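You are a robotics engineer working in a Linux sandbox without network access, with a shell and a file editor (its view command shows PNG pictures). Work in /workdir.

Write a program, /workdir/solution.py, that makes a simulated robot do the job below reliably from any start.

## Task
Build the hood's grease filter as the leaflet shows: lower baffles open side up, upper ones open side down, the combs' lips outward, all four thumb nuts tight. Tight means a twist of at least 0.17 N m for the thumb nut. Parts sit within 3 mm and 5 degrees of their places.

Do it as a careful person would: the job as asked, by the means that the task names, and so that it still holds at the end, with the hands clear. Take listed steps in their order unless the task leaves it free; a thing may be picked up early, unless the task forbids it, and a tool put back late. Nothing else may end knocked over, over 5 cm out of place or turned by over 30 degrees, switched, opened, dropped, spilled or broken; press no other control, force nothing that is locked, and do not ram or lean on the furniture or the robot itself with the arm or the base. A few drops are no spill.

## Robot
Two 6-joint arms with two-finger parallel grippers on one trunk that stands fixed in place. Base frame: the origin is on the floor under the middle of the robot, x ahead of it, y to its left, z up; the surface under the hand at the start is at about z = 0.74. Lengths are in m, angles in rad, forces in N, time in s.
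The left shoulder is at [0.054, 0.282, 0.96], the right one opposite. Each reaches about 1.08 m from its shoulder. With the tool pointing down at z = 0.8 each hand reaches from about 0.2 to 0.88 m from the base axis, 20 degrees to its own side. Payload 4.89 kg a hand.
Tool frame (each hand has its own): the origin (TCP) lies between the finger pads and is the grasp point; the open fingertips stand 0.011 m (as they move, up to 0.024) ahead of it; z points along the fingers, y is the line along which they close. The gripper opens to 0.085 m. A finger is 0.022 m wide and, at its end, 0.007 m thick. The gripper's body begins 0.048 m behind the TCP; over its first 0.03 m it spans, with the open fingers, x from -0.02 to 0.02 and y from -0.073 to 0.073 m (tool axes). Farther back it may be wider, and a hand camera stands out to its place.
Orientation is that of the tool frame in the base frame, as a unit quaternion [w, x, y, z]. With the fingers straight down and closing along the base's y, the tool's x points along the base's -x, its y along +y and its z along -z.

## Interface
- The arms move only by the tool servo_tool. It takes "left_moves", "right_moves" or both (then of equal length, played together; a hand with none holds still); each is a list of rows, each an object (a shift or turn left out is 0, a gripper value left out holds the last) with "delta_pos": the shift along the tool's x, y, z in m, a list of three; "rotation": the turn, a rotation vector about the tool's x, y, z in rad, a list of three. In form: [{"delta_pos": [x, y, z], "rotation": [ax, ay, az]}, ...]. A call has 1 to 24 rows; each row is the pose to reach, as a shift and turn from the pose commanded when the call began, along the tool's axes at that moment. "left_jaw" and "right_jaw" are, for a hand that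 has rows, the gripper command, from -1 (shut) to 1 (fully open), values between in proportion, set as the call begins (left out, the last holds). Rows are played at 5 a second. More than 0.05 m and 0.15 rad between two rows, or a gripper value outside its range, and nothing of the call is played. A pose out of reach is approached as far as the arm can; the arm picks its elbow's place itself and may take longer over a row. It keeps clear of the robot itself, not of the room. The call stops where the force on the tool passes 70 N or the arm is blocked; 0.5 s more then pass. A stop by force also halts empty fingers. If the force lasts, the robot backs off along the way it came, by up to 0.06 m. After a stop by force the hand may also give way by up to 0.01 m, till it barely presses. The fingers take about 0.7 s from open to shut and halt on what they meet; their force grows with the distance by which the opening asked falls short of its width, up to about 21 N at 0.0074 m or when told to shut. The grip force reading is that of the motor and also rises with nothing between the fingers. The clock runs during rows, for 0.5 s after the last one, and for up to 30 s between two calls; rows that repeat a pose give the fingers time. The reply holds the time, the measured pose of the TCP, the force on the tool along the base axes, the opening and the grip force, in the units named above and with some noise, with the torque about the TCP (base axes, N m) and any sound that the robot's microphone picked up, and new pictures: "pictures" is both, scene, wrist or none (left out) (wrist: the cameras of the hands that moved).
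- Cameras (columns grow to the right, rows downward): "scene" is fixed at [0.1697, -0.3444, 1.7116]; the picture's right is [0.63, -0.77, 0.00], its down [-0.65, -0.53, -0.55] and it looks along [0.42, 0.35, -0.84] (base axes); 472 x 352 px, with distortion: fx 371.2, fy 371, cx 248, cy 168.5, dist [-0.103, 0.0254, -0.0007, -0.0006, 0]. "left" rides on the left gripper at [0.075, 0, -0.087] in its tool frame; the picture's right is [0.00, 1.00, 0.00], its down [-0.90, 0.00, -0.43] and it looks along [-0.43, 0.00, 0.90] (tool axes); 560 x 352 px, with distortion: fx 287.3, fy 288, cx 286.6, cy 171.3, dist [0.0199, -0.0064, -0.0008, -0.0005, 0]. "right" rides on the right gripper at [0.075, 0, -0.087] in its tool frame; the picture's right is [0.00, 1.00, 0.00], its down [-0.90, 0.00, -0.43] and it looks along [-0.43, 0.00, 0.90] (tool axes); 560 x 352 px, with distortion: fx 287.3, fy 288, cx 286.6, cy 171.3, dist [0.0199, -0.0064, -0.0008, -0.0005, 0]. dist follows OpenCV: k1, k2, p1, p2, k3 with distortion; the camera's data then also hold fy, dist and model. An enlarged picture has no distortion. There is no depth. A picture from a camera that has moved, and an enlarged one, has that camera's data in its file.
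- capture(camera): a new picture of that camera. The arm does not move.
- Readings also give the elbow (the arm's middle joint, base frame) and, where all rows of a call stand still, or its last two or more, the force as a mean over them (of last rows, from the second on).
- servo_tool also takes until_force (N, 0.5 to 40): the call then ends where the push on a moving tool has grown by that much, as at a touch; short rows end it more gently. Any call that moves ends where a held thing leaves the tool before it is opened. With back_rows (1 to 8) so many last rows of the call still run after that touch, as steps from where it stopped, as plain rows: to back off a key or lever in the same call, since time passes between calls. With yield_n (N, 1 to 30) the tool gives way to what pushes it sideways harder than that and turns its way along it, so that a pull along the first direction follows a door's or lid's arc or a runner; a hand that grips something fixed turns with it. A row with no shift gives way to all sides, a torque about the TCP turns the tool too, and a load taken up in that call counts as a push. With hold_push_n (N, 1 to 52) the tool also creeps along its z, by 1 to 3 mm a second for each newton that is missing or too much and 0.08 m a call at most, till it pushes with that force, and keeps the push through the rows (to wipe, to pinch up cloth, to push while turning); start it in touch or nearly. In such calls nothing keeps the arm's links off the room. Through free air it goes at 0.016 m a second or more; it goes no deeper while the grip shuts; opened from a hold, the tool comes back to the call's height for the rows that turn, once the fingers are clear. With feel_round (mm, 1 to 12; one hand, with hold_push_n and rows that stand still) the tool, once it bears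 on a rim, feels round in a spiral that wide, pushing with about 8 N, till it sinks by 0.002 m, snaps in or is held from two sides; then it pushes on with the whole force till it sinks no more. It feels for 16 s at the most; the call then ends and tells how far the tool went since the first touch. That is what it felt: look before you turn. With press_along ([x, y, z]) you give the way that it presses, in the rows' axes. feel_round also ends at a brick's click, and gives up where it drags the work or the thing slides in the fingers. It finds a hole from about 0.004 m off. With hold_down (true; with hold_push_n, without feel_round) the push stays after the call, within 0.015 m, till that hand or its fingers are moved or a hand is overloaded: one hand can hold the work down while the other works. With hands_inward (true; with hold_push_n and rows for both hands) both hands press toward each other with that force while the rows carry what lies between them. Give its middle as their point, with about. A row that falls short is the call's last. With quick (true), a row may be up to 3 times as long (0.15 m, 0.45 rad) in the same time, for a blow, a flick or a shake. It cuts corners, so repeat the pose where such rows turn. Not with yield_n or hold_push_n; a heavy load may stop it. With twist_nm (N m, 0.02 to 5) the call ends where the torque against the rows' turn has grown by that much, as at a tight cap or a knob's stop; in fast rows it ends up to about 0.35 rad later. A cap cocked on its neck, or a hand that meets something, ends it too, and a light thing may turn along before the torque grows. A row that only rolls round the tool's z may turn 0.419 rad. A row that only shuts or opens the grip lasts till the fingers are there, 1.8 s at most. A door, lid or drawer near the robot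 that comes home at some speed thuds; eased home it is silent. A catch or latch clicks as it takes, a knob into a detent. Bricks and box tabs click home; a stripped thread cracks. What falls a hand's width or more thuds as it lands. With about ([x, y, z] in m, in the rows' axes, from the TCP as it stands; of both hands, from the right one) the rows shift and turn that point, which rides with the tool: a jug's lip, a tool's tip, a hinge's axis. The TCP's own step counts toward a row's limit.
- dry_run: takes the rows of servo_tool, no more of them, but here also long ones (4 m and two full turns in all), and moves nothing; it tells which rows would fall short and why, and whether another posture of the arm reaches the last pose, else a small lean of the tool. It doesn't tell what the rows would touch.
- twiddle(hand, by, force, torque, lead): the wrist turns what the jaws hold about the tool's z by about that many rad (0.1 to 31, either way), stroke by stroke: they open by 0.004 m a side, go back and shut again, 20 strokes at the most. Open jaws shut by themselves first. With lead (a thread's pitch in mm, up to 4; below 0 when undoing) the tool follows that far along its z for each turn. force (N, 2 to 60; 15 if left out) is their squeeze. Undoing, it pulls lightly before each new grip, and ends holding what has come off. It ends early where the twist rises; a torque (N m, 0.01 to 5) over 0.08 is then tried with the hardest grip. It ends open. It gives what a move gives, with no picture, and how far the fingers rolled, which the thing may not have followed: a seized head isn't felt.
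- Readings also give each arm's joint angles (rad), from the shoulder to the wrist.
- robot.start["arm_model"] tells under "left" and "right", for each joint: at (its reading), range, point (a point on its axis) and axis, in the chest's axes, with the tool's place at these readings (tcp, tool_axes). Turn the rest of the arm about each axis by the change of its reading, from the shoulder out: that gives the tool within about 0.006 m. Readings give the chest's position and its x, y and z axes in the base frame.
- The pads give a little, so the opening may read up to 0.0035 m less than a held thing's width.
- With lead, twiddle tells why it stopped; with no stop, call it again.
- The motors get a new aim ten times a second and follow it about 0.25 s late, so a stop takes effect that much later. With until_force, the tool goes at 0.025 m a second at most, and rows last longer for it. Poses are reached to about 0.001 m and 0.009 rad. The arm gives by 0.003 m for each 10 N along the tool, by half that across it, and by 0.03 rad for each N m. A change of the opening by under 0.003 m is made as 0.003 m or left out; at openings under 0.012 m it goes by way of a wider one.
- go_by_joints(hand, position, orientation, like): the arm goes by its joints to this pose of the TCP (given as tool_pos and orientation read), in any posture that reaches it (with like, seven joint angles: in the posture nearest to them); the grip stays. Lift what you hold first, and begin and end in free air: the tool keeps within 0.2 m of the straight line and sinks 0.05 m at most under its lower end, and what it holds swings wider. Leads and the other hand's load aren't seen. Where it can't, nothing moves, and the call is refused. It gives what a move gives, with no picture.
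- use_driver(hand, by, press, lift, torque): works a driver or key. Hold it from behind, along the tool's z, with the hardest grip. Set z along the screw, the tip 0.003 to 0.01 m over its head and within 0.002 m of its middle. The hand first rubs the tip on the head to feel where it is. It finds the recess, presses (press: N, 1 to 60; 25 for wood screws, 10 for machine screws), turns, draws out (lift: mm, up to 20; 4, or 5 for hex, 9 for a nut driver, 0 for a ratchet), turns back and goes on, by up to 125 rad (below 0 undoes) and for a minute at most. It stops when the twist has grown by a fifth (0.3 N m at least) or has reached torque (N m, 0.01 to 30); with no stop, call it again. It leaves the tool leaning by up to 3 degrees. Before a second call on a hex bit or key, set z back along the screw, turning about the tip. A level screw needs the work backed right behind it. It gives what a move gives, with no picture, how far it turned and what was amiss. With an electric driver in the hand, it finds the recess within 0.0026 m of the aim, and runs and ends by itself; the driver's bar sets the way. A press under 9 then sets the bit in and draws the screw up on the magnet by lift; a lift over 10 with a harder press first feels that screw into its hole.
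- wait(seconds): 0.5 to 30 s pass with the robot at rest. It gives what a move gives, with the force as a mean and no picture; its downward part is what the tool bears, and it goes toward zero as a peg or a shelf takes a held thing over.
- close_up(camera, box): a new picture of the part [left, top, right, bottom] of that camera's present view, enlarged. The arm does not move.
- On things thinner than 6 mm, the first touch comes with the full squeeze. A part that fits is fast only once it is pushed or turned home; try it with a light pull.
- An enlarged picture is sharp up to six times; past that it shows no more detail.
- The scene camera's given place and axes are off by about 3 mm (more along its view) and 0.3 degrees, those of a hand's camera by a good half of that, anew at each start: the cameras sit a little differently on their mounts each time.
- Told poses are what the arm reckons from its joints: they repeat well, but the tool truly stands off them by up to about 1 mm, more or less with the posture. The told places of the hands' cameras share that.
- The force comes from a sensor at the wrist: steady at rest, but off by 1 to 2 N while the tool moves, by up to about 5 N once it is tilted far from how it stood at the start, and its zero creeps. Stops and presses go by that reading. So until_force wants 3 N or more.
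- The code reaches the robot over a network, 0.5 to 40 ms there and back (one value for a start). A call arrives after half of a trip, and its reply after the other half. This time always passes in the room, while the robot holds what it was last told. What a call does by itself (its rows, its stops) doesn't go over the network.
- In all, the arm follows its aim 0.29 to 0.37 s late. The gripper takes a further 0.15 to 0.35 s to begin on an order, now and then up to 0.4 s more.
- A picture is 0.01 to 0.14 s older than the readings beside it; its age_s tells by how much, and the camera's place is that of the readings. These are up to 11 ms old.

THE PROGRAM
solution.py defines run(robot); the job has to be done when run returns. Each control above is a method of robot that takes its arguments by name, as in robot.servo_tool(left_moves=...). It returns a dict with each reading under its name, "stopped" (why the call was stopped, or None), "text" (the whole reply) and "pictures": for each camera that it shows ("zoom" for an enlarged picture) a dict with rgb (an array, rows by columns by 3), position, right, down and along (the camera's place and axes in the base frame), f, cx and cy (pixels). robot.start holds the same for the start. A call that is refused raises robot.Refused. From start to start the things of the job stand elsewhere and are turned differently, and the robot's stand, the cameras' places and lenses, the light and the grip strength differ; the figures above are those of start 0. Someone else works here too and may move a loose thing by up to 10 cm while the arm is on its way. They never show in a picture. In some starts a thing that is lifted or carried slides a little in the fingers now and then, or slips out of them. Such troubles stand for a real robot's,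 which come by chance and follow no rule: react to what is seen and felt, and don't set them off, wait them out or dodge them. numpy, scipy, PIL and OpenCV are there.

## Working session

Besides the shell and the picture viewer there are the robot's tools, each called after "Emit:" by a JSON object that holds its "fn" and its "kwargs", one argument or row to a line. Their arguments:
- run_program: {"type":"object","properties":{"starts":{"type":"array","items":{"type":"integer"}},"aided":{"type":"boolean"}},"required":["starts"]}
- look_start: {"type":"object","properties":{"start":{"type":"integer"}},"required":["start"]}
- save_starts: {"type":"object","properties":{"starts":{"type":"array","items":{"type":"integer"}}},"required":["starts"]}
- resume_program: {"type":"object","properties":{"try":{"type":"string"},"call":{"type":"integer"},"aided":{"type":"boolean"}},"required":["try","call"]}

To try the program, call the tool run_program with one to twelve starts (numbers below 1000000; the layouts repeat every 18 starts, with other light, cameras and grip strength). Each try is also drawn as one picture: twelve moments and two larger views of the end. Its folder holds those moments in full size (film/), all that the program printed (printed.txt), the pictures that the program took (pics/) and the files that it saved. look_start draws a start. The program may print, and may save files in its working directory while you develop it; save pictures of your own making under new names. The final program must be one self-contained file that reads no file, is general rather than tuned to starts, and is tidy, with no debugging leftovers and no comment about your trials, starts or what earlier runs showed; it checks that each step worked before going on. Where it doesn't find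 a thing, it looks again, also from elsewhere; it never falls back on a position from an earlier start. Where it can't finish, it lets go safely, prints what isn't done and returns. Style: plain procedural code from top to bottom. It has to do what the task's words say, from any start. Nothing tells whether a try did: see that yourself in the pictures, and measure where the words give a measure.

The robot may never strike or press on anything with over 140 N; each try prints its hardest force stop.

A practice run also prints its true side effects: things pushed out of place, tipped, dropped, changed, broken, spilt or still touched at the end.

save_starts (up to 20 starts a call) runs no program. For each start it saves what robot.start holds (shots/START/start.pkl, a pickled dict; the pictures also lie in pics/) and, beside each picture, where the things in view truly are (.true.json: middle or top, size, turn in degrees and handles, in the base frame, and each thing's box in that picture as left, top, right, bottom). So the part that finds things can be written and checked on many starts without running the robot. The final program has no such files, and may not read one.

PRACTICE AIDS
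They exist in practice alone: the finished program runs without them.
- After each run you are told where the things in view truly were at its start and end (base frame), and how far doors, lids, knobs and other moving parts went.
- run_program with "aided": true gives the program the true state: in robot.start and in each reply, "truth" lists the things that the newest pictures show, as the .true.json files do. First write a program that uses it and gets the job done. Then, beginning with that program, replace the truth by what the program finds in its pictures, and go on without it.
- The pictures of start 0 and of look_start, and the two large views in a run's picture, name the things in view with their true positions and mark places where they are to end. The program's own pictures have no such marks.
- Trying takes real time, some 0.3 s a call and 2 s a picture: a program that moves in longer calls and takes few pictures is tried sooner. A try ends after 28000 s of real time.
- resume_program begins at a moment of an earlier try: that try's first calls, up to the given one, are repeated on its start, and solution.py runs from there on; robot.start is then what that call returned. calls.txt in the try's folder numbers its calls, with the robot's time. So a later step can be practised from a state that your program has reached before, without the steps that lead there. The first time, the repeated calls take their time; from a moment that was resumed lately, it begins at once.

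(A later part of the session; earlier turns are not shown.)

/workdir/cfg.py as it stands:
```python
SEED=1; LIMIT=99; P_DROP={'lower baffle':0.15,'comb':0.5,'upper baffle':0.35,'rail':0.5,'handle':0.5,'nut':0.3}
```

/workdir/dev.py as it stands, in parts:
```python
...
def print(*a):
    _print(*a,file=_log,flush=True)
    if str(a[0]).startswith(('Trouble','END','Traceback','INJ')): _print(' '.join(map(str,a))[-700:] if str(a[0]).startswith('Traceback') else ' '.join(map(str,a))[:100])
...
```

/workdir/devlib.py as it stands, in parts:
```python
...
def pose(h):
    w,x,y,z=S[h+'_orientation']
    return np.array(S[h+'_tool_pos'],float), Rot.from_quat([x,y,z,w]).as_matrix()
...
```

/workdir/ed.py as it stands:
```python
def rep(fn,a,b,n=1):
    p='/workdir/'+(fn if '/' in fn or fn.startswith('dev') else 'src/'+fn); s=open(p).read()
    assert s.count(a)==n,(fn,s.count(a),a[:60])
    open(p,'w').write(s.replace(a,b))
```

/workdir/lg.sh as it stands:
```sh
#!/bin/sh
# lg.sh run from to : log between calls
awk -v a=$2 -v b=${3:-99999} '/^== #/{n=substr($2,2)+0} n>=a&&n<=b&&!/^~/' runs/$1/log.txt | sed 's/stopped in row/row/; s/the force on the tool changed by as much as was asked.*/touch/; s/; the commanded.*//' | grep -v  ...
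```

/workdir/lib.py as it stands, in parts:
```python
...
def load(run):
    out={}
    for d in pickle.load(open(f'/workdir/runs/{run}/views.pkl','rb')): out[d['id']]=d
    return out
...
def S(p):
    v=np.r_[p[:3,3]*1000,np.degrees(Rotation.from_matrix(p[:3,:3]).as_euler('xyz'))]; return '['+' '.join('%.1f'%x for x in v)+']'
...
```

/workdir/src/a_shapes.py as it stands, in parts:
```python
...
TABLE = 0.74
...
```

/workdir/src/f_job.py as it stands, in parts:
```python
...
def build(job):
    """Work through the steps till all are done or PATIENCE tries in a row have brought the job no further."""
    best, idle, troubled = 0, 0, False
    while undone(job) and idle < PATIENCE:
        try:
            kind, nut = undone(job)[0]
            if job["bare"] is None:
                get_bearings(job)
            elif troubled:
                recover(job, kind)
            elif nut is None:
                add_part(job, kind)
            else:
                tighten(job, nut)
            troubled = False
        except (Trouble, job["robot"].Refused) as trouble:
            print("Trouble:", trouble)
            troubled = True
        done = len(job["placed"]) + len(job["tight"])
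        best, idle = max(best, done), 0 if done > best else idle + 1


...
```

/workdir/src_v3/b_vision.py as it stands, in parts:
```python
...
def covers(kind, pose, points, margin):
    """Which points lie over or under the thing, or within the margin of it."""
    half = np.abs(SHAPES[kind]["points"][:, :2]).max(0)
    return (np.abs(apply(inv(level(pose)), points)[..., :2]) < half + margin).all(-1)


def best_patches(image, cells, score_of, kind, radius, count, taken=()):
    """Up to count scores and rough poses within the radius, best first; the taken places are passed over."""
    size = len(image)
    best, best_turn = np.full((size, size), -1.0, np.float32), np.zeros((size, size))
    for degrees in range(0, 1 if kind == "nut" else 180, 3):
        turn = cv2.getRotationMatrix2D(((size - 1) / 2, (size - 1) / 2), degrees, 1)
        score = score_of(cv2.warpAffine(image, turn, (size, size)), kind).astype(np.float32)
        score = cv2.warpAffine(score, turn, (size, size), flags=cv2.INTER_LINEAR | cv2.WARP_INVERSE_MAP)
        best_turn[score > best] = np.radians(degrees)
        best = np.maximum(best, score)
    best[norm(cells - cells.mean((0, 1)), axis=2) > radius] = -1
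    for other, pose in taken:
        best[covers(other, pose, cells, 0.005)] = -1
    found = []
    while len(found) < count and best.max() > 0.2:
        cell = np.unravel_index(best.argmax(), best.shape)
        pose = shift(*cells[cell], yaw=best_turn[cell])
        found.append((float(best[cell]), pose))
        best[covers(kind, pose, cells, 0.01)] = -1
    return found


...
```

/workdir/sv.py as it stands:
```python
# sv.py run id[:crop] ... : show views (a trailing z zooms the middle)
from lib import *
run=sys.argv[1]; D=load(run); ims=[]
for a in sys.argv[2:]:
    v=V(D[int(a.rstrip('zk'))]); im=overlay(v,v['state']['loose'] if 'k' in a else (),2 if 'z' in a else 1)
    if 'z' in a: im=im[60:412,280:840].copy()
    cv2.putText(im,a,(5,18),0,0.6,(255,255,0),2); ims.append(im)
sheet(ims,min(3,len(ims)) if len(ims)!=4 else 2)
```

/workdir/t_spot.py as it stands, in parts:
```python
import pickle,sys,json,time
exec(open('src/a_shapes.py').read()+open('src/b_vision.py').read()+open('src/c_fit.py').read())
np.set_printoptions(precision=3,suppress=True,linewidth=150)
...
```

View /workdir/pics/m.png

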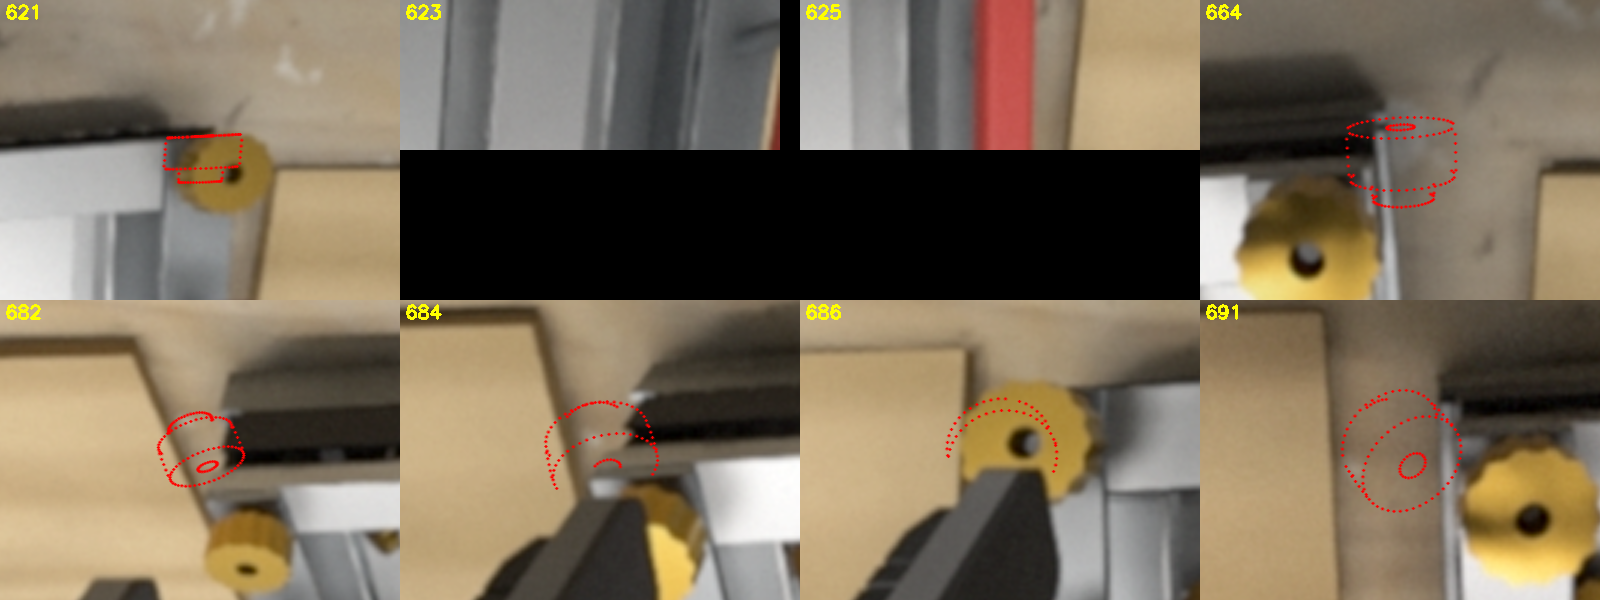

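```bash
cd /workdir; cat > e.py <<'E'
from ed import rep
rep('b_vision.py','''        best[covers(other, pose, cells, 0.005)] = -1
''','''        parallax = 0.6 * max(0, pose[2, 3] - TABLE - 0.02)
        best[covers(other, pose, cells, 0.005 + parallax)] = -1
''')
E
python3 e.py; for r in 022_start1 022_start2 022_start3 022_start4 022_start5 022_start7 022_start8 021_start0 021_start9 021_start13; do [ -d runs/$r ] && echo $r $(grep "^== .* nut 15" runs/$r/log.txt | head -1); done; ls runs | grep -E "^02[12]"| tr '\n' ' '
```

```text
022_start1 == #392 t712 nut 15
022_start2 == #437 t806 nut 15
022_start3 == #493 t894 nut 15
022_start4 == #411 t718 nut 15
022_start5 == #384 t703 nut 15
022_start7 == #383 t709 nut 15
022_start8 == #425 t745 nut 15
021_start0 == #401 t726 nut 15
021_start9 == #600 t1159 nut 15
021_start13 == #392 t697 nut 15
021_start0 021_start13 021_start6 021_start9 022_start1 022_start10 022_start11 022_start12 022_start14 022_start15 022_start2 022_start3 022_start4 022_start5 022_start7 022_start8 
```

```bash
cd /workdir; cat > e.py <<'E'
from ed import rep
rep('f_job.py','''        except (Trouble, job["robot"].Refused) as trouble:
            print("Trouble:", trouble)
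            troubled = True
''','''        except (Trouble, ValueError, job["robot"].Refused) as trouble:
            print("Trouble:", trouble)
            troubled = True
''')
E
python3 e.py; echo "SEED=2; LIMIT=99; P_DROP={'lower baffle':0,'comb':0,'upper baffle':0,'rail':0,'handle':0,'nut':0.9}" > cfg.py; ./mk.sh dev.py cfg.py inj.py
```

```text
1571 solution.py
```

Emit:
{"fn": "run_program", "kwargs": {
  "starts": [18,19,20,21,22,23,24,25,26,27,28,29]
}}

```text
start 18: the program ran to its end; ended at 1676 s after 717 calls; force stops 0; side effects: none; picture: runs/030_start18/film.png
truly, at the start (base frame, m): grease filter frame middle [0.66, 0.13, 0.771], turned -90.0 degrees; baffle middle [0.616, 0.637, 0.753], turned -131.0 degrees; baffle middle [0.654, 0.517, 0.756], turned -87.0 degrees; baffle middle [0.657, 0.457, 0.756], turned -87.0 degrees; baffle middle [0.66, 0.397, 0.756], turned -87.0 degrees; baffle middle [0.663, 0.338, 0.756], turned -87.0 degrees; baffle middle [0.665, -0.117, 0.756], turned 90.0 degrees; baffle middle [0.665, -0.179, 0.756], turned 90.0 degrees; baffle middle [0.665, -0.241, 0.756], turned 90.0 degrees; baffle middle [0.665, -0.303, 0.756], turned 90.0 degrees; spacer comb middle [0.79, 0.464, 0.766], turned 93.0 degrees; clamp rail middle [0.807, 0.131, 0.76], turned -90.0 degrees; filter handle middle [0.665, -0.362, 0.767], turned 0.0 degrees; spacer comb middle [0.851, 0.467, 0.766], turned -87.0 degrees; clamp rail middle [0.863, 0.131, 0.76], turned -90.0 degrees; filter handle middle [0.665, -0.416, 0.767], turned 0.0 degrees
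truly, at the end (base frame, m): grease filter frame middle [0.66, 0.129, 0.771], turned -90.0 degrees; baffle middle [0.659, 0.221, 0.751], turned -90.0 degrees; baffle middle [0.659, 0.174, 0.751], turned -90.0 degrees; baffle middle [0.66, 0.128, 0.751], turned -90.0 degrees; baffle middle [0.659, 0.082, 0.751], turned -90.0 degrees; baffle middle [0.66, 0.036, 0.751], turned -90.0 degrees; baffle middle [0.66, 0.199, 0.771], turned 90.0 degrees; baffle middle [0.66, 0.153, 0.771], turned 90.0 degrees; baffle middle [0.66, 0.107, 0.771], turned 90.0 degrees; baffle middle [0.661, 0.06, 0.771], turned 90.0 degrees; spacer comb middle [0.58, 0.13, 0.769], turned 90.0 degrees; clamp rail middle [0.582, 0.128, 0.784], turned -90.0 degrees; filter handle middle [0.661, 0.007, 0.807], turned 1.0 degrees; spacer comb middle [0.739, 0.13, 0.769], turned -90.0 degrees; clamp rail middle [0.738, 0.129, 0.784], turned -90.0 degrees; filter handle middle [0.66, 0.251, 0.806], turned 0.0 degrees
INJ drop nut #423 [0.9 32.8 104.0 0.3 -1.8 -89.7]
Trouble: injected
INJ drop nut #482 [-111.0 29.6 103.4 2.2 -0.7 -145.0]
Trouble: injected
Trouble: the fingers met something above the nut
INJ drop nut #587 [-92.8 68.6 81.3 -3.6 2.7 -90.2]
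Trouble: injected
END calls 717 placed 17 tight 2 t 1676 real 1545

start 19: the program ran to its end; ended at 1870 s after 667 calls; force stops 0; side effects: none; picture: runs/030_start19/film.png
truly, at the start (base frame, m): grease filter frame middle [0.604, 0.033, 0.771], turned -92.0 degrees; baffle middle [0.505, 0.548, 0.748], turned 103.0 degrees; baffle middle [0.615, 0.406, 0.756], turned -90.0 degrees; baffle middle [0.541, 0.342, 0.756], turned 95.0 degrees; baffle middle [0.601, 0.281, 0.756], turned 83.0 degrees; baffle middle [0.615, 0.226, 0.756], turned -90.0 degrees; baffle middle [0.615, -0.217, 0.756], turned 90.0 degrees; baffle middle [0.615, -0.279, 0.756], turned 90.0 degrees; baffle middle [0.615, -0.341, 0.756], turned 90.0 degrees; baffle middle [0.615, -0.403, 0.756], turned 90.0 degrees; spacer comb middle [0.748, 0.346, 0.766], turned 90.0 degrees; clamp rail middle [0.757, 0.031, 0.76], turned -90.0 degrees; filter handle middle [0.615, -0.462, 0.767], turned 0.0 degrees; spacer comb middle [0.81, 0.346, 0.766], turned -90.0 degrees; clamp rail middle [0.813, 0.031, 0.76], turned -90.0 degrees; filter handle middle [0.615, -0.516, 0.767], turned 0.0 degrees
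truly, at the end (base frame, m): grease filter frame middle [0.603, 0.032, 0.771], turned -91.0 degrees; baffle middle [0.605, 0.124, 0.751], turned 88.0 degrees; baffle middle [0.604, 0.078, 0.751], turned -91.0 degrees; baffle middle [0.603, 0.032, 0.751], turned 89.0 degrees; baffle middle [0.602, -0.014, 0.751], turned 89.0 degrees; baffle middle [0.6, -0.06, 0.751], turned -91.0 degrees; baffle middle [0.605, 0.103, 0.771], turned 89.0 degrees; baffle middle [0.604, 0.056, 0.771], turned 89.0 degrees; baffle middle [0.603, 0.011, 0.771], turned 89.0 degrees; baffle middle [0.601, -0.036, 0.771], turned 89.0 degrees; spacer comb middle [0.524, 0.035, 0.769], turned 89.0 degrees; clamp rail middle [0.526, 0.033, 0.784], turned 89.0 degrees; filter handle middle [0.607, 0.155, 0.806], turned -1.0 degrees; spacer comb middle [0.684, 0.032, 0.769], turned -91.0 degrees; clamp rail middle [0.681, 0.03, 0.783], turned 89.0 degrees; filter handle middle [0.601, -0.089, 0.806], turned -1.0 degrees
Trouble: the fingers shut to 0.0000 m, which is no upper baffle
INJ drop nut #475 [60.9 54.7 81.3 -1.1 -2.0 -89.8]
Trouble: injected
INJ drop nut #540 [0.7 37.3 81.3 1.3 5.4 -90.1]
Trouble: injected
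END calls 667 placed 19 tight 4 t 1870 real 1555

start 20: the program ran to its end; ended at 1861 s after 687 calls; force stops 0; side effects: none; picture: runs/030_start20/film.png
truly, at the start (base frame, m): grease filter frame middle [0.662, 0.117, 0.771], turned -170.0 degrees; baffle middle [0.645, 0.639, 0.748], turned -72.0 degrees; baffle middle [0.703, 0.496, 0.756], turned -90.0 degrees; baffle middle [0.703, 0.436, 0.756], turned -90.0 degrees; baffle middle [0.703, 0.376, 0.756], turned -90.0 degrees; baffle middle [0.654, 0.307, 0.756], turned -116.0 degrees; baffle middle [0.695, -0.12, 0.756], turned 85.0 degrees; baffle middle [0.69, -0.182, 0.756], turned 85.0 degrees; baffle middle [0.684, -0.244, 0.756], turned 85.0 degrees; baffle middle [0.679, -0.306, 0.756], turned 85.0 degrees; spacer comb middle [0.831, 0.466, 0.766], turned 84.0 degrees; clamp rail middle [0.857, 0.131, 0.76], turned -90.0 degrees; filter handle middle [0.626, -0.372, 0.767], turned 179.0 degrees; spacer comb middle [0.898, 0.437, 0.766], turned -90.0 degrees; clamp rail middle [0.913, 0.131, 0.76], turned -90.0 degrees; filter handle middle [0.67, -0.418, 0.767], turned -5.0 degrees
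truly, at the end (base frame, m): grease filter frame middle [0.66, 0.116, 0.771], turned -169.0 degrees; baffle middle [0.705, 0.125, 0.751], turned -170.0 degrees; baffle middle [0.66, 0.117, 0.751], turned -169.0 degrees; baffle middle [0.614, 0.108, 0.751], turned -169.0 degrees; baffle middle [0.569, 0.1, 0.751], turned -169.0 degrees; baffle middle [0.729, 0.129, 0.771], turned 11.0 degrees; baffle middle [0.684, 0.121, 0.771], turned 11.0 degrees; baffle middle [0.592, 0.104, 0.771], turned 11.0 degrees; baffle middle [0.637, 0.113, 0.771], turned 11.0 degrees; spacer comb middle [0.646, 0.195, 0.769], turned 10.0 degrees; clamp rail middle [0.647, 0.192, 0.784], turned 11.0 degrees; filter handle middle [0.541, 0.093, 0.807], turned 101.0 degrees; spacer comb middle [0.675, 0.038, 0.769], turned -169.0 degrees; clamp rail middle [0.676, 0.04, 0.784], turned -170.0 degrees; filter handle middle [0.78, 0.139, 0.807], turned -80.0 degrees; thumb nut middle [0.526, 0.171, 0.8], turned 62.0 degrees
Trouble: the fingers shut to 0.0000 m, which is no upper baffle
INJ drop nut #451 [-23.7 -136.3 106.0 5.5 -12.8 -8.6]
Trouble: injected
INJ drop nut #555 [-2.7 -123.8 104.9 0.9 -3.6 -6.9]
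Trouble: injected
INJ drop nut #633 [-39.6 11.2 80.8 -3.4 -6.5 -0.1]
Trouble: injected
END calls 687 placed 19 tight 4 t 1861 real 1572

start 21: the program ran to its end; ended at 1764 s after 613 calls; force stops 0; side effects: none; picture: runs/030_start21/film.png
truly, at the start (base frame, m): grease filter frame middle [0.58, 0.084, 0.771], turned -8.0 degrees; baffle middle [0.577, 0.599, 0.748], turned 130.0 degrees; baffle middle [0.665, 0.456, 0.756], turned -90.0 degrees; baffle middle [0.648, 0.393, 0.756], turned 84.0 degrees; baffle middle [0.665, 0.336, 0.756], turned -90.0 degrees; baffle middle [0.639, 0.268, 0.756], turned 85.0 degrees; baffle middle [0.665, -0.167, 0.756], turned 90.0 degrees; baffle middle [0.665, -0.229, 0.756], turned 90.0 degrees; baffle middle [0.665, -0.291, 0.756], turned 90.0 degrees; baffle middle [0.665, -0.353, 0.756], turned 90.0 degrees; spacer comb middle [0.798, 0.396, 0.766], turned 90.0 degrees; clamp rail middle [0.807, 0.081, 0.76], turned -90.0 degrees; filter handle middle [0.665, -0.412, 0.767], turned 0.0 degrees; spacer comb middle [0.86, 0.396, 0.766], turned -90.0 degrees; clamp rail middle [0.863, 0.081, 0.76], turned -90.0 degrees; filter handle middle [0.557, -0.469, 0.766], turned -175.0 degrees
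truly, at the end (base frame, m): grease filter frame middle [0.579, 0.084, 0.771], turned -8.0 degrees; baffle middle [0.625, 0.076, 0.751], turned 172.0 degrees; baffle middle [0.578, 0.084, 0.751], turned -8.0 degrees; baffle middle [0.671, 0.07, 0.751], turned 172.0 degrees; baffle middle [0.533, 0.09, 0.751], turned -8.0 degrees; baffle middle [0.487, 0.096, 0.751], turned 172.0 degrees; baffle middle [0.509, 0.094, 0.771], turned 172.0 degrees; baffle middle [0.555, 0.087, 0.771], turned 172.0 degrees; baffle middle [0.6, 0.08, 0.771], turned 172.0 degrees; baffle middle [0.647, 0.074, 0.771], turned 172.0 degrees; spacer comb middle [0.59, 0.163, 0.769], turned -8.0 degrees; clamp rail middle [0.568, 0.007, 0.784], turned 172.0 degrees; filter handle middle [0.458, 0.102, 0.807], turned 82.0 degrees; spacer comb middle [0.567, 0.005, 0.769], turned 172.0 degrees; clamp rail middle [0.591, 0.161, 0.784], turned 172.0 degrees; filter handle middle [0.699, 0.067, 0.807], turned -98.0 degrees
INJ drop nut #422 [-91.6 31.5 81.7 10.6 -1.5 -0.0]
Trouble: injected
INJ drop nut #521 [-118.5 -79.3 81.2 -1.1 -5.2 0.0]
Trouble: injected
END calls 613 placed 19 tight 4 t 1764 real 1513

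start 22: the program ran to its end; ended at 2385 s after 847 calls; force stops 0; side effects: none; picture: runs/030_start22/film.png
truly, at the start (base frame, m): grease filter frame middle [0.66, 0.08, 0.771], turned -90.0 degrees; baffle middle [0.662, 0.604, 0.748], turned -106.0 degrees; baffle middle [0.649, 0.491, 0.756], turned -65.0 degrees; baffle middle [0.629, 0.391, 0.756], turned 89.0 degrees; baffle middle [0.665, 0.336, 0.756], turned -90.0 degrees; baffle middle [0.665, 0.276, 0.756], turned -90.0 degrees; baffle middle [0.649, -0.167, 0.756], turned 93.0 degrees; baffle middle [0.652, -0.228, 0.756], turned 93.0 degrees; baffle middle [0.655, -0.29, 0.756], turned 93.0 degrees; baffle middle [0.658, -0.352, 0.756], turned 93.0 degrees; spacer comb middle [0.798, 0.396, 0.766], turned 90.0 degrees; clamp rail middle [0.807, 0.081, 0.76], turned -90.0 degrees; filter handle middle [0.661, -0.411, 0.767], turned 3.0 degrees; spacer comb middle [0.86, 0.396, 0.766], turned -90.0 degrees; clamp rail middle [0.863, 0.081, 0.76], turned -90.0 degrees; filter handle middle [0.663, -0.465, 0.767], turned 3.0 degrees
truly, at the end (base frame, m): grease filter frame middle [0.66, 0.079, 0.771], turned -90.0 degrees; baffle middle [0.659, 0.17, 0.751], turned -90.0 degrees; baffle middle [0.659, 0.124, 0.751], turned -90.0 degrees; baffle middle [0.659, 0.078, 0.751], turned 90.0 degrees; baffle middle [0.659, 0.032, 0.751], turned -90.0 degrees; baffle middle [0.659, -0.014, 0.751], turned -90.0 degrees; baffle middle [0.66, 0.149, 0.771], turned 90.0 degrees; baffle middle [0.66, 0.103, 0.771], turned 90.0 degrees; baffle middle [0.659, 0.057, 0.771], turned 90.0 degrees; baffle middle [0.66, 0.01, 0.771], turned 90.0 degrees; spacer comb middle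 [0.58, 0.079, 0.769], turned 90.0 degrees; clamp rail middle [0.582, 0.079, 0.784], turned 90.0 degrees; filter handle middle [0.66, 0.201, 0.806], turned 0.0 degrees; spacer comb middle [0.74, 0.08, 0.769], turned -90.0 degrees; clamp rail middle [0.738, 0.08, 0.783], turned -90.0 degrees; filter handle middle [0.66, -0.043, 0.806], turned 0.0 degrees
INJ drop nut #404 [-75.0 44.3 103.3 2.8 0.7 -51.2]
Trouble: injected
INJ drop nut #489 [-121.2 78.3 81.6 1.7 1.4 -90.0]
Trouble: injected
INJ drop nut #558 [-33.8 43.0 104.5 6.3 -5.4 -83.7]
Trouble: injected
Trouble: the fingers met something above the nut
Trouble: the nut slipped out of the right hand
END calls 847 placed 19 tight 4 t 2385 real 1990

start 23: the program ran to its end; ended at 1921 s after 690 calls; force stops 0; side effects: none; picture: runs/030_start23/film.png
truly, at the start (base frame, m): grease filter frame middle [0.545, 0.174, 0.771], turned 8.0 degrees; baffle middle [0.496, 0.653, 0.748], turned 102.0 degrees; baffle middle [0.615, 0.506, 0.756], turned -90.0 degrees; baffle middle [0.615, 0.446, 0.756], turned -90.0 degrees; baffle middle [0.615, 0.386, 0.756], turned -90.0 degrees; baffle middle [0.615, 0.326, 0.756], turned -90.0 degrees; baffle middle [0.596, -0.12, 0.756], turned 92.0 degrees; baffle middle [0.599, -0.182, 0.756], turned 92.0 degrees; baffle middle [0.601, -0.244, 0.756], turned 92.0 degrees; baffle middle [0.604, -0.306, 0.756], turned 92.0 degrees; spacer comb middle [0.748, 0.446, 0.766], turned 90.0 degrees; clamp rail middle [0.757, 0.131, 0.76], turned -90.0 degrees; filter handle middle [0.606, -0.365, 0.767], turned 2.0 degrees; spacer comb middle [0.794, 0.452, 0.766], turned 93.0 degrees; clamp rail middle [0.813, 0.131, 0.76], turned -90.0 degrees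; filter handle middle [0.526, -0.437, 0.767], turned 20.0 degrees
truly, at the end (base frame, m): grease filter frame middle [0.545, 0.173, 0.771], turned 8.0 degrees; baffle middle [0.636, 0.186, 0.751], turned 8.0 degrees; baffle middle [0.59, 0.18, 0.751], turned -172.0 degrees; baffle middle [0.544, 0.173, 0.751], turned -172.0 degrees; baffle middle [0.499, 0.167, 0.751], turned -172.0 degrees; baffle middle [0.453, 0.161, 0.751], turned -172.0 degrees; baffle middle [0.477, 0.164, 0.771], turned 8.0 degrees; baffle middle [0.615, 0.183, 0.771], turned 8.0 degrees; baffle middle [0.522, 0.17, 0.771], turned 8.0 degrees; baffle middle [0.568, 0.176, 0.771], turned 8.0 degrees; spacer comb middle [0.556, 0.095, 0.769], turned -172.0 degrees; clamp rail middle [0.535, 0.25, 0.784], turned 8.0 degrees; filter handle middle [0.666, 0.189, 0.806], turned -82.0 degrees; spacer comb middle [0.535, 0.252, 0.769], turned 8.0 degrees; clamp rail middle [0.556, 0.096, 0.783], turned 8.0 degrees; filter handle middle [0.425, 0.157, 0.806], turned -82.0 degrees
INJ drop nut #400 [-89.7 29.5 82.2 5.7 -3.7 -0.0]
Trouble: injected
INJ drop nut #465 [-91.5 29.3 81.1 6.4 0.4 0.0]
Trouble: injected
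INJ drop nut #534 [-74.3 -78.3 105.9 -4.3 3.8 -2.1]
Trouble: injected
INJ drop nut #622 [-102.2 -72.5 105.4 2.8 2.7 -2.5]
Trouble: injected
END calls 690 placed 19 tight 4 t 1921 real 1647

start 24: the program ran to its end; ended at 1885 s after 679 calls; force stops 0; side effects: none; picture: runs/030_start24/film.png
truly, at the start (base frame, m): grease filter frame middle [0.531, 0.143, 0.771], turned -89.0 degrees; baffle middle [0.473, 0.657, 0.748], turned -72.0 degrees; baffle middle [0.565, 0.506, 0.756], turned -90.0 degrees; baffle middle [0.565, 0.446, 0.756], turned -90.0 degrees; baffle middle [0.565, 0.386, 0.756], turned -90.0 degrees; baffle middle [0.565, 0.326, 0.756], turned -90.0 degrees; baffle middle [0.565, -0.117, 0.756], turned 90.0 degrees; baffle middle [0.565, -0.179, 0.756], turned 90.0 degrees; baffle middle [0.565, -0.241, 0.756], turned 90.0 degrees; baffle middle [0.565, -0.303, 0.756], turned 90.0 degrees; spacer comb middle [0.698, 0.446, 0.766], turned 90.0 degrees; clamp rail middle [0.707, 0.131, 0.76], turned -90.0 degrees; filter handle middle [0.508, -0.372, 0.767], turned 176.0 degrees; spacer comb middle [0.76, 0.446, 0.766], turned -90.0 degrees; clamp rail middle [0.763, 0.131, 0.76], turned -90.0 degrees; filter handle middle [0.565, -0.416, 0.767], turned 0.0 degrees
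truly, at the end (base frame, m): grease filter frame middle [0.531, 0.144, 0.771], turned -89.0 degrees; baffle middle [0.528, 0.236, 0.751], turned -89.0 degrees; baffle middle [0.529, 0.189, 0.751], turned -89.0 degrees; baffle middle [0.53, 0.143, 0.751], turned -89.0 degrees; baffle middle [0.532, 0.097, 0.751], turned -89.0 degrees; baffle middle [0.533, 0.051, 0.751], turned -89.0 degrees; baffle middle [0.529, 0.214, 0.771], turned 92.0 degrees; baffle middle [0.53, 0.168, 0.771], turned 92.0 degrees; baffle middle [0.532, 0.121, 0.771], turned 92.0 degrees; baffle middle [0.532, 0.075, 0.771], turned 92.0 degrees; spacer comb middle [0.451, 0.142, 0.769], turned 92.0 degrees; clamp rail middle [0.452, 0.141, 0.784], turned -88.0 degrees; filter handle middle [0.528, 0.266, 0.807], turned -179.0 degrees; spacer comb middle [0.611, 0.147, 0.769], turned -88.0 degrees; clamp rail middle [0.609, 0.145, 0.784], turned 92.0 degrees; filter handle middle [0.534, 0.022, 0.807], turned 2.0 degrees
Trouble: the handle slipped out of the right hand
INJ drop nut #469 [0.8 32.4 105.3 1.8 -2.5 -89.9]
Trouble: injected
INJ drop nut #528 [-64.3 55.6 81.5 -4.9 -1.0 -89.7]
Trouble: injected
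INJ drop nut #626 [-101.8 -53.5 82.2 -7.7 2.4 -89.8]
Trouble: injected
END calls 679 placed 19 tight 4 t 1885 real 1597

start 25: the program ran to its end; ended at 1968 s after 700 calls; force stops 0; side effects: none; picture: runs/030_start25/film.png
truly, at the start (base frame, m): grease filter frame middle [0.492, 0.053, 0.771], turned -3.0 degrees; baffle middle [0.539, 0.529, 0.756], turned 99.0 degrees; baffle middle [0.565, 0.456, 0.756], turned -90.0 degrees; baffle middle [0.565, 0.396, 0.756], turned -90.0 degrees; baffle middle [0.565, 0.336, 0.756], turned -90.0 degrees; baffle middle [0.565, 0.276, 0.756], turned -90.0 degrees; baffle middle [0.544, -0.164, 0.756], turned 90.0 degrees; baffle middle [0.544, -0.226, 0.756], turned 90.0 degrees; baffle middle [0.544, -0.288, 0.756], turned 90.0 degrees; baffle middle [0.544, -0.35, 0.756], turned 90.0 degrees; spacer comb middle [0.698, 0.396, 0.766], turned 90.0 degrees; clamp rail middle [0.707, 0.081, 0.76], turned -90.0 degrees; filter handle middle [0.544, -0.409, 0.767], turned 0.0 degrees; spacer comb middle [0.76, 0.396, 0.766], turned -90.0 degrees; clamp rail middle [0.763, 0.081, 0.76], turned -90.0 degrees; filter handle middle [0.544, -0.463, 0.767], turned 0.0 degrees
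truly, at the end (base frame, m): grease filter frame middle [0.49, 0.053, 0.771], turned -3.0 degrees; baffle middle [0.536, 0.051, 0.751], turned 178.0 degrees; baffle middle [0.583, 0.048, 0.751], turned -3.0 degrees; baffle middle [0.49, 0.053, 0.751], turned -3.0 degrees; baffle middle [0.444, 0.055, 0.751], turned -3.0 degrees; baffle middle [0.398, 0.058, 0.751], turned -3.0 degrees; baffle middle [0.42, 0.057, 0.771], turned 177.0 degrees; baffle middle [0.466, 0.054, 0.771], turned 177.0 degrees; baffle middle [0.513, 0.052, 0.771], turned 177.0 degrees; baffle middle [0.559, 0.05, 0.771], turned 177.0 degrees; spacer comb middle [0.493, 0.133, 0.769], turned -3.0 degrees; clamp rail middle [0.487, -0.025, 0.784], turned 177.0 degrees; filter handle middle [0.368, 0.06, 0.806], turned 87.0 degrees; spacer comb middle [0.486, -0.026, 0.769], turned 177.0 degrees; clamp rail middle [0.493, 0.132, 0.783], turned -3.0 degrees; filter handle middle [0.612, 0.047, 0.806], turned 88.0 degrees
INJ drop nut #447 [117.3 75.8 80.8 -3.0 7.9 -0.2]
Trouble: injected
INJ drop nut #516 [53.3 51.2 81.4 -1.7 4.0 -0.0]
Trouble: injected
Trouble: the nut slipped out of the left hand
INJ drop nut #638 [-118.1 -139.5 105.0 -0.4 0.6 2.1]
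Trouble: injected
END calls 700 placed 19 tight 4 t 1968 real 1628

start 26: the program ran to its end; ended at 2148 s after 765 calls; force stops 0; side effects: none; picture: runs/030_start26/film.png
truly, at the start (base frame, m): grease filter frame middle [0.536, 0.142, 0.771], turned -88.0 degrees; baffle middle [0.507, 0.522, 0.756], turned 102.0 degrees; baffle middle [0.567, 0.655, 0.748], turned 65.0 degrees; baffle middle [0.565, 0.446, 0.756], turned -90.0 degrees; baffle middle [0.565, 0.386, 0.756], turned -90.0 degrees; baffle middle [0.565, 0.326, 0.756], turned -90.0 degrees; baffle middle [0.565, -0.117, 0.756], turned 90.0 degrees; baffle middle [0.565, -0.179, 0.756], turned 90.0 degrees; baffle middle [0.565, -0.241, 0.756], turned 90.0 degrees; baffle middle [0.565, -0.303, 0.756], turned 90.0 degrees; spacer comb middle [0.698, 0.446, 0.766], turned 90.0 degrees; clamp rail middle [0.707, 0.131, 0.76], turned -90.0 degrees; filter handle middle [0.565, -0.362, 0.767], turned 0.0 degrees; spacer comb middle [0.76, 0.446, 0.766], turned -90.0 degrees; clamp rail middle [0.763, 0.131, 0.76], turned -90.0 degrees; filter handle middle [0.48, -0.433, 0.767], turned 10.0 degrees
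truly, at the end (base frame, m): grease filter frame middle [0.536, 0.141, 0.771], turned -88.0 degrees; baffle middle [0.534, 0.187, 0.751], turned 92.0 degrees; baffle middle [0.532, 0.233, 0.751], turned 91.0 degrees; baffle middle [0.535, 0.141, 0.751], turned -88.0 degrees; baffle middle [0.536, 0.095, 0.751], turned -88.0 degrees; baffle middle [0.538, 0.049, 0.751], turned -88.0 degrees; baffle middle [0.533, 0.212, 0.771], turned 92.0 degrees; baffle middle [0.535, 0.166, 0.771], turned 92.0 degrees; baffle middle [0.536, 0.12, 0.771], turned 92.0 degrees; baffle middle [0.537, 0.073, 0.771], turned 92.0 degrees; spacer comb middle [0.456, 0.14, 0.769], turned 92.0 degrees; clamp rail middle [0.458, 0.139, 0.784], turned 92.0 degrees; filter handle middle [0.532, 0.264, 0.806], turned 2.0 degrees; spacer comb middle [0.616, 0.144, 0.769], turned -88.0 degrees; clamp rail middle [0.614, 0.144, 0.783], turned -88.0 degrees; filter handle middle [0.54, 0.02, 0.806], turned 2.0 degrees
Trouble: the fingers shut to 0.0000 m, which is no upper baffle
INJ drop nut #435 [-63.5 28.4 104.1 1.7 9.8 -113.4]
Trouble: injected
INJ drop nut #500 [94.1 -59.1 81.0 -6.1 -7.5 -89.9]
Trouble: injected
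INJ drop nut #631 [-72.5 -37.1 80.0 1.7 -6.8 -90.0]
Trouble: injected
INJ drop nut #709 [-27.7 44.4 80.9 3.8 -1.9 -89.9]
Trouble: injected
END calls 765 placed 19 tight 4 t 2148 real 1765

start 27: the program ran to its end; ended at 1813 s after 656 calls; force stops 0; side effects: none; picture: runs/030_start27/film.png
truly, at the start (base frame, m): grease filter frame middle [0.584, 0.143, 0.771], turned -90.0 degrees; baffle middle [0.655, 0.662, 0.748], turned -58.0 degrees; baffle middle [0.665, 0.506, 0.756], turned -90.0 degrees; baffle middle [0.665, 0.446, 0.756], turned -90.0 degrees; baffle middle [0.665, 0.386, 0.756], turned -90.0 degrees; baffle middle [0.665, 0.326, 0.756], turned -90.0 degrees; baffle middle [0.656, -0.112, 0.756], turned 90.0 degrees; baffle middle [0.656, -0.174, 0.756], turned 90.0 degrees; baffle middle [0.656, -0.236, 0.756], turned 90.0 degrees; baffle middle [0.656, -0.298, 0.756], turned 90.0 degrees; spacer comb middle [0.798, 0.446, 0.766], turned 90.0 degrees; clamp rail middle [0.807, 0.131, 0.76], turned -90.0 degrees; filter handle middle [0.656, -0.357, 0.767], turned 0.0 degrees; spacer comb middle [0.86, 0.446, 0.766], turned -90.0 degrees; clamp rail middle [0.863, 0.131, 0.76], turned -90.0 degrees; filter handle middle [0.608, -0.42, 0.767], turned -1.0 degrees
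truly, at the end (base frame, m): grease filter frame middle [0.583, 0.145, 0.771], turned -91.0 degrees; baffle middle [0.584, 0.237, 0.751], turned -91.0 degrees; baffle middle [0.583, 0.19, 0.751], turned -91.0 degrees; baffle middle [0.582, 0.144, 0.751], turned -91.0 degrees; baffle middle [0.582, 0.098, 0.751], turned -91.0 degrees; baffle middle [0.581, 0.052, 0.751], turned -91.0 degrees; baffle middle [0.585, 0.215, 0.771], turned 89.0 degrees; baffle middle [0.584, 0.169, 0.771], turned 89.0 degrees; baffle middle [0.583, 0.123, 0.771], turned 89.0 degrees; baffle middle [0.582, 0.076, 0.771], turned 89.0 degrees; spacer comb middle [0.504, 0.147, 0.769], turned 89.0 degrees; clamp rail middle [0.505, 0.147, 0.784], turned -91.0 degrees; filter handle middle [0.585, 0.268, 0.806], turned -1.0 degrees; spacer comb middle [0.662, 0.144, 0.769], turned -91.0 degrees; clamp rail middle [0.66, 0.144, 0.783], turned 89.0 degrees; filter handle middle [0.58, 0.023, 0.806], turned -1.0 degrees
INJ drop nut #408 [0.2 33.7 81.3 -0.2 -0.8 -90.0]
Trouble: injected
INJ drop nut #467 [58.6 53.3 81.9 -4.2 -4.4 -89.9]
Trouble: injected
INJ drop nut #536 [63.3 55.6 81.3 3.8 -0.6 -90.0]
Trouble: injected
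INJ drop nut #606 [2.8 35.8 105.6 4.1 2.0 -90.2]
Trouble: injected
END calls 656 placed 19 tight 4 t 1813 real 1618

start 28: the program ran to its end; ended at 2181 s after 779 calls; force stops 0; side effects: none; picture: runs/030_start28/film.png
truly, at the start (base frame, m): grease filter frame middle [0.588, 0.18, 0.771], turned -92.0 degrees; baffle middle [0.591, 0.696, 0.748], turned 115.0 degrees; baffle middle [0.607, 0.591, 0.756], turned -81.0 degrees; baffle middle [0.615, 0.496, 0.756], turned -90.0 degrees; baffle middle [0.615, 0.436, 0.756], turned -90.0 degrees; baffle middle [0.615, 0.376, 0.756], turned -90.0 degrees; baffle middle [0.62, -0.068, 0.756], turned 86.0 degrees; baffle middle [0.615, -0.13, 0.756], turned 86.0 degrees; baffle middle [0.611, -0.192, 0.756], turned 86.0 degrees; baffle middle [0.607, -0.254, 0.756], turned 86.0 degrees; spacer comb middle [0.753, 0.518, 0.766], turned -83.0 degrees; clamp rail middle [0.757, 0.181, 0.76], turned -90.0 degrees; filter handle middle [0.602, -0.313, 0.767], turned -4.0 degrees; spacer comb middle [0.81, 0.496, 0.766], turned -90.0 degrees; clamp rail middle [0.813, 0.181, 0.76], turned -90.0 degrees; filter handle middle [0.599, -0.366, 0.767], turned -4.0 degrees
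truly, at the end (base frame, m): grease filter frame middle [0.585, 0.178, 0.771], turned -91.0 degrees; baffle middle [0.586, 0.27, 0.751], turned 89.0 degrees; baffle middle [0.585, 0.223, 0.751], turned -91.0 degrees; baffle middle [0.584, 0.177, 0.751], turned -91.0 degrees; baffle middle [0.583, 0.131, 0.751], turned -91.0 degrees; baffle middle [0.582, 0.085, 0.751], turned -91.0 degrees; baffle middle [0.587, 0.248, 0.771], turned 89.0 degrees; baffle middle [0.585, 0.202, 0.771], turned 89.0 degrees; baffle middle [0.584, 0.156, 0.771], turned 89.0 degrees; baffle middle [0.583, 0.109, 0.771], turned 89.0 degrees; spacer comb middle [0.505, 0.18, 0.769], turned 89.0 degrees; clamp rail middle [0.507, 0.18, 0.784], turned 89.0 degrees; filter handle middle [0.581, 0.056, 0.806], turned -1.0 degrees; spacer comb middle [0.664, 0.176, 0.769], turned -92.0 degrees; clamp rail middle [0.663, 0.176, 0.783], turned 89.0 degrees; filter handle middle [0.587, 0.299, 0.806], turned -2.0 degrees
Trouble: the fingers shut to 0.0000 m, which is no lower baffle
INJ drop nut #448 [-100.2 3.8 105.0 -0.4 -4.3 -136.2]
Trouble: injected
INJ drop nut #514 [-86.0 68.7 81.7 10.5 2.8 -90.4]
Trouble: injected
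INJ drop nut #580 [-120.7 79.4 81.3 2.7 2.5 -90.0]
Trouble: injected
INJ drop nut #724 [-30.7 41.7 81.2 0.2 -5.2 -90.1]
Trouble: injected
END calls 779 placed 19 tight 4 t 2181 real 1756

start 29: the program ran to its end; ended at 2434 s after 895 calls; force stops 0; side effects: none; picture: runs/030_start29/film.png
truly, at the start (base frame, m): grease filter frame middle [0.689, 0.154, 0.771], turned -87.0 degrees; baffle middle [0.626, 0.576, 0.756], turned 103.0 degrees; baffle middle [0.702, 0.518, 0.756], turned -89.0 degrees; baffle middle [0.703, 0.458, 0.756], turned -89.0 degrees; baffle middle [0.704, 0.398, 0.756], turned -89.0 degrees; baffle middle [0.705, 0.338, 0.756], turned -89.0 degrees; baffle middle [0.7, -0.119, 0.756], turned 88.0 degrees; baffle middle [0.698, -0.181, 0.756], turned 88.0 degrees; baffle middle [0.695, -0.243, 0.756], turned 88.0 degrees; baffle middle [0.692, -0.305, 0.756], turned 88.0 degrees; spacer comb middle [0.847, 0.494, 0.766], turned 96.0 degrees; clamp rail middle [0.857, 0.131, 0.76], turned -90.0 degrees; filter handle middle [0.647, -0.36, 0.767], turned -7.0 degrees; spacer comb middle [0.898, 0.461, 0.766], turned -89.0 degrees; clamp rail middle [0.913, 0.131, 0.76], turned -90.0 degrees; filter handle middle [0.649, -0.43, 0.767], turned 178.0 degrees
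truly, at the end (base frame, m): grease filter frame middle [0.689, 0.154, 0.771], turned -87.0 degrees; baffle middle [0.684, 0.246, 0.751], turned 93.0 degrees; baffle middle [0.686, 0.199, 0.751], turned -87.0 degrees; baffle middle [0.688, 0.153, 0.751], turned -87.0 degrees; baffle middle [0.69, 0.107, 0.751], turned -87.0 degrees; baffle middle [0.692, 0.061, 0.751], turned -87.0 degrees; baffle middle [0.685, 0.224, 0.771], turned 93.0 degrees; baffle middle [0.687, 0.178, 0.771], turned 93.0 degrees; baffle middle [0.689, 0.132, 0.771], turned 93.0 degrees; baffle middle [0.692, 0.086, 0.771], turned 93.0 degrees; spacer comb middle [0.768, 0.159, 0.769], turned -87.0 degrees; clamp rail middle [0.611, 0.15, 0.784], turned -87.0 degrees; filter handle middle [0.695, 0.033, 0.806], turned 3.0 degrees; spacer comb middle [0.609, 0.151, 0.769], turned 93.0 degrees; clamp rail middle [0.767, 0.158, 0.783], turned 93.0 degrees; filter handle middle [0.683, 0.276, 0.806], turned 3.0 degrees
Trouble: the fingers shut to 0.0000 m, which is no lower baffle
Trouble: the lower baffle slipped out of the left hand
Trouble: the upper baffle slipped out of the right hand
Trouble: the upper baffle slipped out of the right hand
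Trouble: the handle slipped out of the right hand
INJ drop nut #552 [-93.7 -65.0 80.9 4.1 -4.6 89.9]
Trouble: injected
INJ drop nut #617 [1.9 -26.4 82.1 -3.5 -12.7 90.1]
Trouble: injected
INJ drop nut #694 [33.9 -14.4 105.4 -3.4 -5.7 89.5]
Trouble: injected
INJ drop nut #785 [30.5 -97.4 105.9 2.4 -8.8 89.3]
Trouble: injected
Trouble: the nut slipped out of the left hand
END calls 895 placed 19 tight 4 t 2434 real 1946
```

```bash
cd /workdir; ./lg.sh 030_start18 587 | head -90; grep -c "dragged" runs/030*/log.txt | tr '\n' ' '
```

```text
== #588 t1399 RECOVER nut 17
  #597 frame [660.6 129.7 740.1 0.0 0.0 90.2] 0.62 2
  stock missing {'nut': 2}
  #609 close nut [612.3 93.6 780.4 -0.4 50.8 -90.0] 0.80 share 0.77 credit 1.58 
  stock missing {}
== #616 t1466  nut 17
  #623 close nut [612.3 93.7 780.3 -0.5 51.0 -90.0] 0.82 share 0.76 credit 1.58 
  plan left ROUGH [612.4 86.3 808.7 0.0 0.0 0.6] w 23.7 room 5.4
  #626 gripped left w 18.0 F [0.2, 2.0, 7.4]
  #629 lower short 10.7 F [0.2, -0.3, 1.1]
  aside [421.0 31.0 746.1 -0.5 51.0 -0.7]
== #631 t1508  nut 17
  #636 close nut [627.8 -17.9 740.5 1.9 -4.7 -0.1] 0.69 share 0.77 credit 1.46 
  plan right fair [627.8 -17.9 772.2 0.0 0.0 -85.9] w 24.0 room -6.4
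  #638 lower short 9.8 F [0.6, -0.5, 0.7]
  dragged [607.8 -19.3 740.5 1.9 -4.7 -0.1]
== #640 t1531  nut 17
  #644 close nut [626.1 -18.0 741.7 1.0 -2.1 -0.0] 0.69 share 0.80 credit 1.48 
  plan right fair [626.1 -18.0 773.3 0.0 0.0 -85.9] w 24.0 room -5.2
  #646 lower short 8.8 F [0.1, -1.1, 0.9]
  dragged [606.2 -19.4 741.7 1.0 -2.1 -0.0]
== #648 t1549  nut 17
  #652 close nut [626.0 -18.6 741.6 -0.9 -1.4 0.0] 0.66 share 0.77 credit 1.43 
  plan right fair [626.0 -18.6 773.3 0.0 0.0 -85.9] w 24.0 room -5.3
  #654 lower short 8.7 F [0.4, 0.0, 0.9]
  dragged [606.1 -20.0 741.6 -0.9 -1.4 0.0]
== #656 t1567  nut 17
  #660 close nut [615.9 -18.2 741.6 1.7 -2.9 -0.0] 0.68 share 0.77 credit 1.45 
  plan right fair [615.9 -18.2 773.3 0.0 0.0 -85.9] w 24.0 room -5.3
  #662 lower short 8.9 F [0.0, 0.2, 0.5]
  dragged [595.9 -19.6 741.6 1.7 -2.9 -0.0]
== #664 t1586  nut 17
  #668 close nut [603.2 -18.5 740.5 1.3 -4.7 -0.1] 0.66 share 0.80 credit 1.45 
  plan right fair [603.2 -18.5 772.2 0.0 0.0 0.0] w 24.0 room -6.4
  #670 lower short 39.0 F [-0.5, -1.8, 4.6]
  dragged [603.2 -38.5 740.5 1.3 -4.7 -0.1]
== #672 t1600  nut 17
  #676 close nut [602.7 -19.1 740.7 -1.1 -3.3 0.0] 0.69 share 0.85 credit 1.54 
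  plan right fair [602.7 -19.1 772.4 0.0 0.0 0.0] w 24.0 room -6.2
  #678 lower short 37.6 F [0.4, -0.9, 1.1]
  dragged [602.7 -39.1 740.7 -1.1 -3.3 0.0]
== #680 t1612  nut 17
  #684 close nut [603.1 -19.7 740.8 -2.9 -4.0 0.1] 0.70 share 0.82 credit 1.52 
  plan right fair [603.1 -19.7 772.4 0.0 0.0 0.0] w 24.0 room -6.1
  #686 lower short 43.1 F [-0.2, -0.4, 1.8]
  dragged [603.1 -39.7 740.8 -2.9 -4.0 0.1]
== #688 t1624  nut 17
  #692 close nut [602.9 -19.9 741.1 -3.6 -3.6 0.1] 0.65 share 0.82 credit 1.47 
  plan right fair [602.9 -19.9 772.7 0.0 0.0 0.0] w 24.0 room -5.8
  #694 lower short 37.9 F [0.9, -0.6, 1.5]
  dragged [602.9 -39.9 741.1 -3.6 -3.6 0.1]
== #696 t1636  nut 17
  #702 close nut [602.5 -19.5 740.7 -2.1 -2.0 0.0] 0.71 share 0.81 credit 1.51 
  plan right fair [602.5 -19.5 772.3 0.0 0.0 0.0] w 24.0 room -6.2
  #704 lower short 38.4 F [1.2, -0.8, 1.6]
  dragged [602.5 -39.5 740.7 -2.1 -2.0 0.0]
== #706 t1657  nut 17
  #710 close nut [603.8 -19.8 740.7 -3.7 -5.6 0.2] 0.68 share 0.84 credit 1.52 
  plan right fair [603.8 -19.8 772.3 0.0 0.0 0.0] w 24.0 room -6.3
  #712 lower short 37.7 F [1.3, -1.0, 1.1]
  dragged [603.8 -39.8 740.7 -3.7 -5.6 0.2]
Not done. Not in place: 2 x nut. Nuts not tight: 2.
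== #717 t1676  end 17
END calls 717 placed 17 tight 2 t 1676 real 1545
runs/030_start18/log.txt:12 runs/030_start19/log.txt:0 runs/030_start20/log.txt:0 runs/030_start21/log.txt:0 runs/030_start22/log.txt:0 runs/030_start23/log.txt:0 runs/030_start24/log.txt:0 runs/030_start25/log.txt:0 runs/030_start26/log.txt:0 runs/030_start27/log.txt:0 runs/030_start28/log.txt:0 runs/030_start29/log.txt:0 
```

```bash
cd /workdir; python3 - <<'E'
from lib import *
D=load('030_start18'); print([i for i in D if 630<i<720]); j=D[636]['state']; print([(k,S(p)) for k,p in j['loose']],j['placed'][-3:], S(j['frame']))
E
python3 sv.py 030_start18 634z 636z 666z 668z 708z 710z; ./lg.sh 030_start18 400 587 | grep -v "lower short\|held\|frame \["
```

```text
[634, 636, 642, 644, 650, 652, 658, 660, 666, 668, 674, 676, 682, 684, 690, 692, 698, 700, 702, 708, 710]
[('nut', '[421.0 31.0 746.1 -0.5 51.0 -0.7]')] [('handle', 1), ('nut', 2), ('nut', 0)] [660.6 129.7 740.1 0.0 0.0 90.2]
== #411 t730  nut 15
  #416 close nut [670.9 -54.3 748.1 1.0 -4.8 -0.0] 0.70 share 0.88 credit 1.58 
  plan right fair [670.9 -54.3 779.8 0.0 0.0 -51.6] w 24.0 room 2.9
  #419 gripped right w 24.5 F [0.8, -0.3, 1.3]
INJ drop nut #423 [0.9 32.8 104.0 0.3 -1.8 -89.7]
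Trouble: injected
== #424 t759 RECOVER nut 15
  stock missing {'nut': 1}
  #437 close nut [640.5 71.1 779.1 -1.1 -0.5 0.0] 0.78 share 0.88 credit 1.66 
== #437 t797  nut 15
  #441 close nut [640.6 71.1 778.9 -1.2 -0.9 0.0] 0.80 share 0.85 credit 1.66 
  plan left fair [640.6 71.1 810.5 0.0 0.0 -51.6] w 24.0 room 7.4
  #444 gripped left w 23.1 F [0.0, 0.6, 0.4]
== #458 t831  tighten 2 16
   #467 t994 STOP the twist at the wrist rose to the torque asked for 1.798
== #470 t999  nut 16
  #475 close nut [631.5 -46.5 748.3 -0.1 -4.4 0.0] 0.72 share 0.89 credit 1.61 
  plan right fair [631.5 -46.5 780.0 0.0 0.0 -85.9] w 24.0 room 6.0
  #478 gripped right w 23.1 F [0.6, -0.7, 0.9]
   #482 SOUND heard: thud
INJ drop nut #482 [-111.0 29.6 103.4 2.2 -0.7 -145.0]
Trouble: injected
== #483 t1028 RECOVER nut 16
  stock missing {}
== #498 t1054  nut 16
  #505 close nut [630.7 -11.7 746.8 -5.3 42.9 -90.0] 0.78 share 0.78 credit 1.56 
  plan right ROUGH [632.4 -23.8 773.4 -0.0 -14.9 97.9] w 23.7 room -1.4
Trouble: the fingers met something above the nut
== #507 t1085 RECOVER nut 16
  stock missing {}
== #523 t1116  nut 16
  #529 close nut [630.8 -11.7 746.7 -4.8 42.9 -90.0] 0.76 share 0.78 credit 1.55 
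  plan right ROUGH [632.3 -23.9 773.3 0.0 -14.9 97.1] w 23.7 room -5.0
  dragged [611.0 -14.2 746.7 -4.8 42.9 -90.0]
== #533 t1144  nut 16
  #537 close nut [586.9 -55.8 748.4 -1.8 -4.6 0.1] 0.70 share 0.88 credit 1.57 
  plan right fair [586.9 -55.8 780.0 0.0 0.0 68.8] w 24.0 room 16.7
  #540 gripped right w 23.1 F [0.5, -0.7, 1.0]
== #554 t1179  tighten 0 17
   #564 t1346 STOP the twist at the wrist rose to the torque asked for 1.414
== #567 t1352  nut 17
  #572 close nut [626.0 -18.1 742.0 1.1 -2.4 -0.0] 0.69 share 0.79 credit 1.48 
  plan right fair [626.0 -18.1 773.6 0.0 0.0 -85.9] w 24.0 room -5.7
  dragged [606.1 -19.5 742.0 1.1 -2.4 -0.0]
== #576 t1375  nut 17
  #580 close nut [746.2 -55.1 747.7 0.8 -4.4 -0.0] 0.72 share 0.88 credit 1.60 
  plan right fair [746.2 -55.1 779.4 0.0 0.0 -51.6] w 24.0 room 16.7
  #583 gripped right w 24.5 F [0.4, -0.3, 0.0]
INJ drop nut #587 [-92.8 68.6 81.3 -3.6 2.7 -90.2]
Trouble: injected
```

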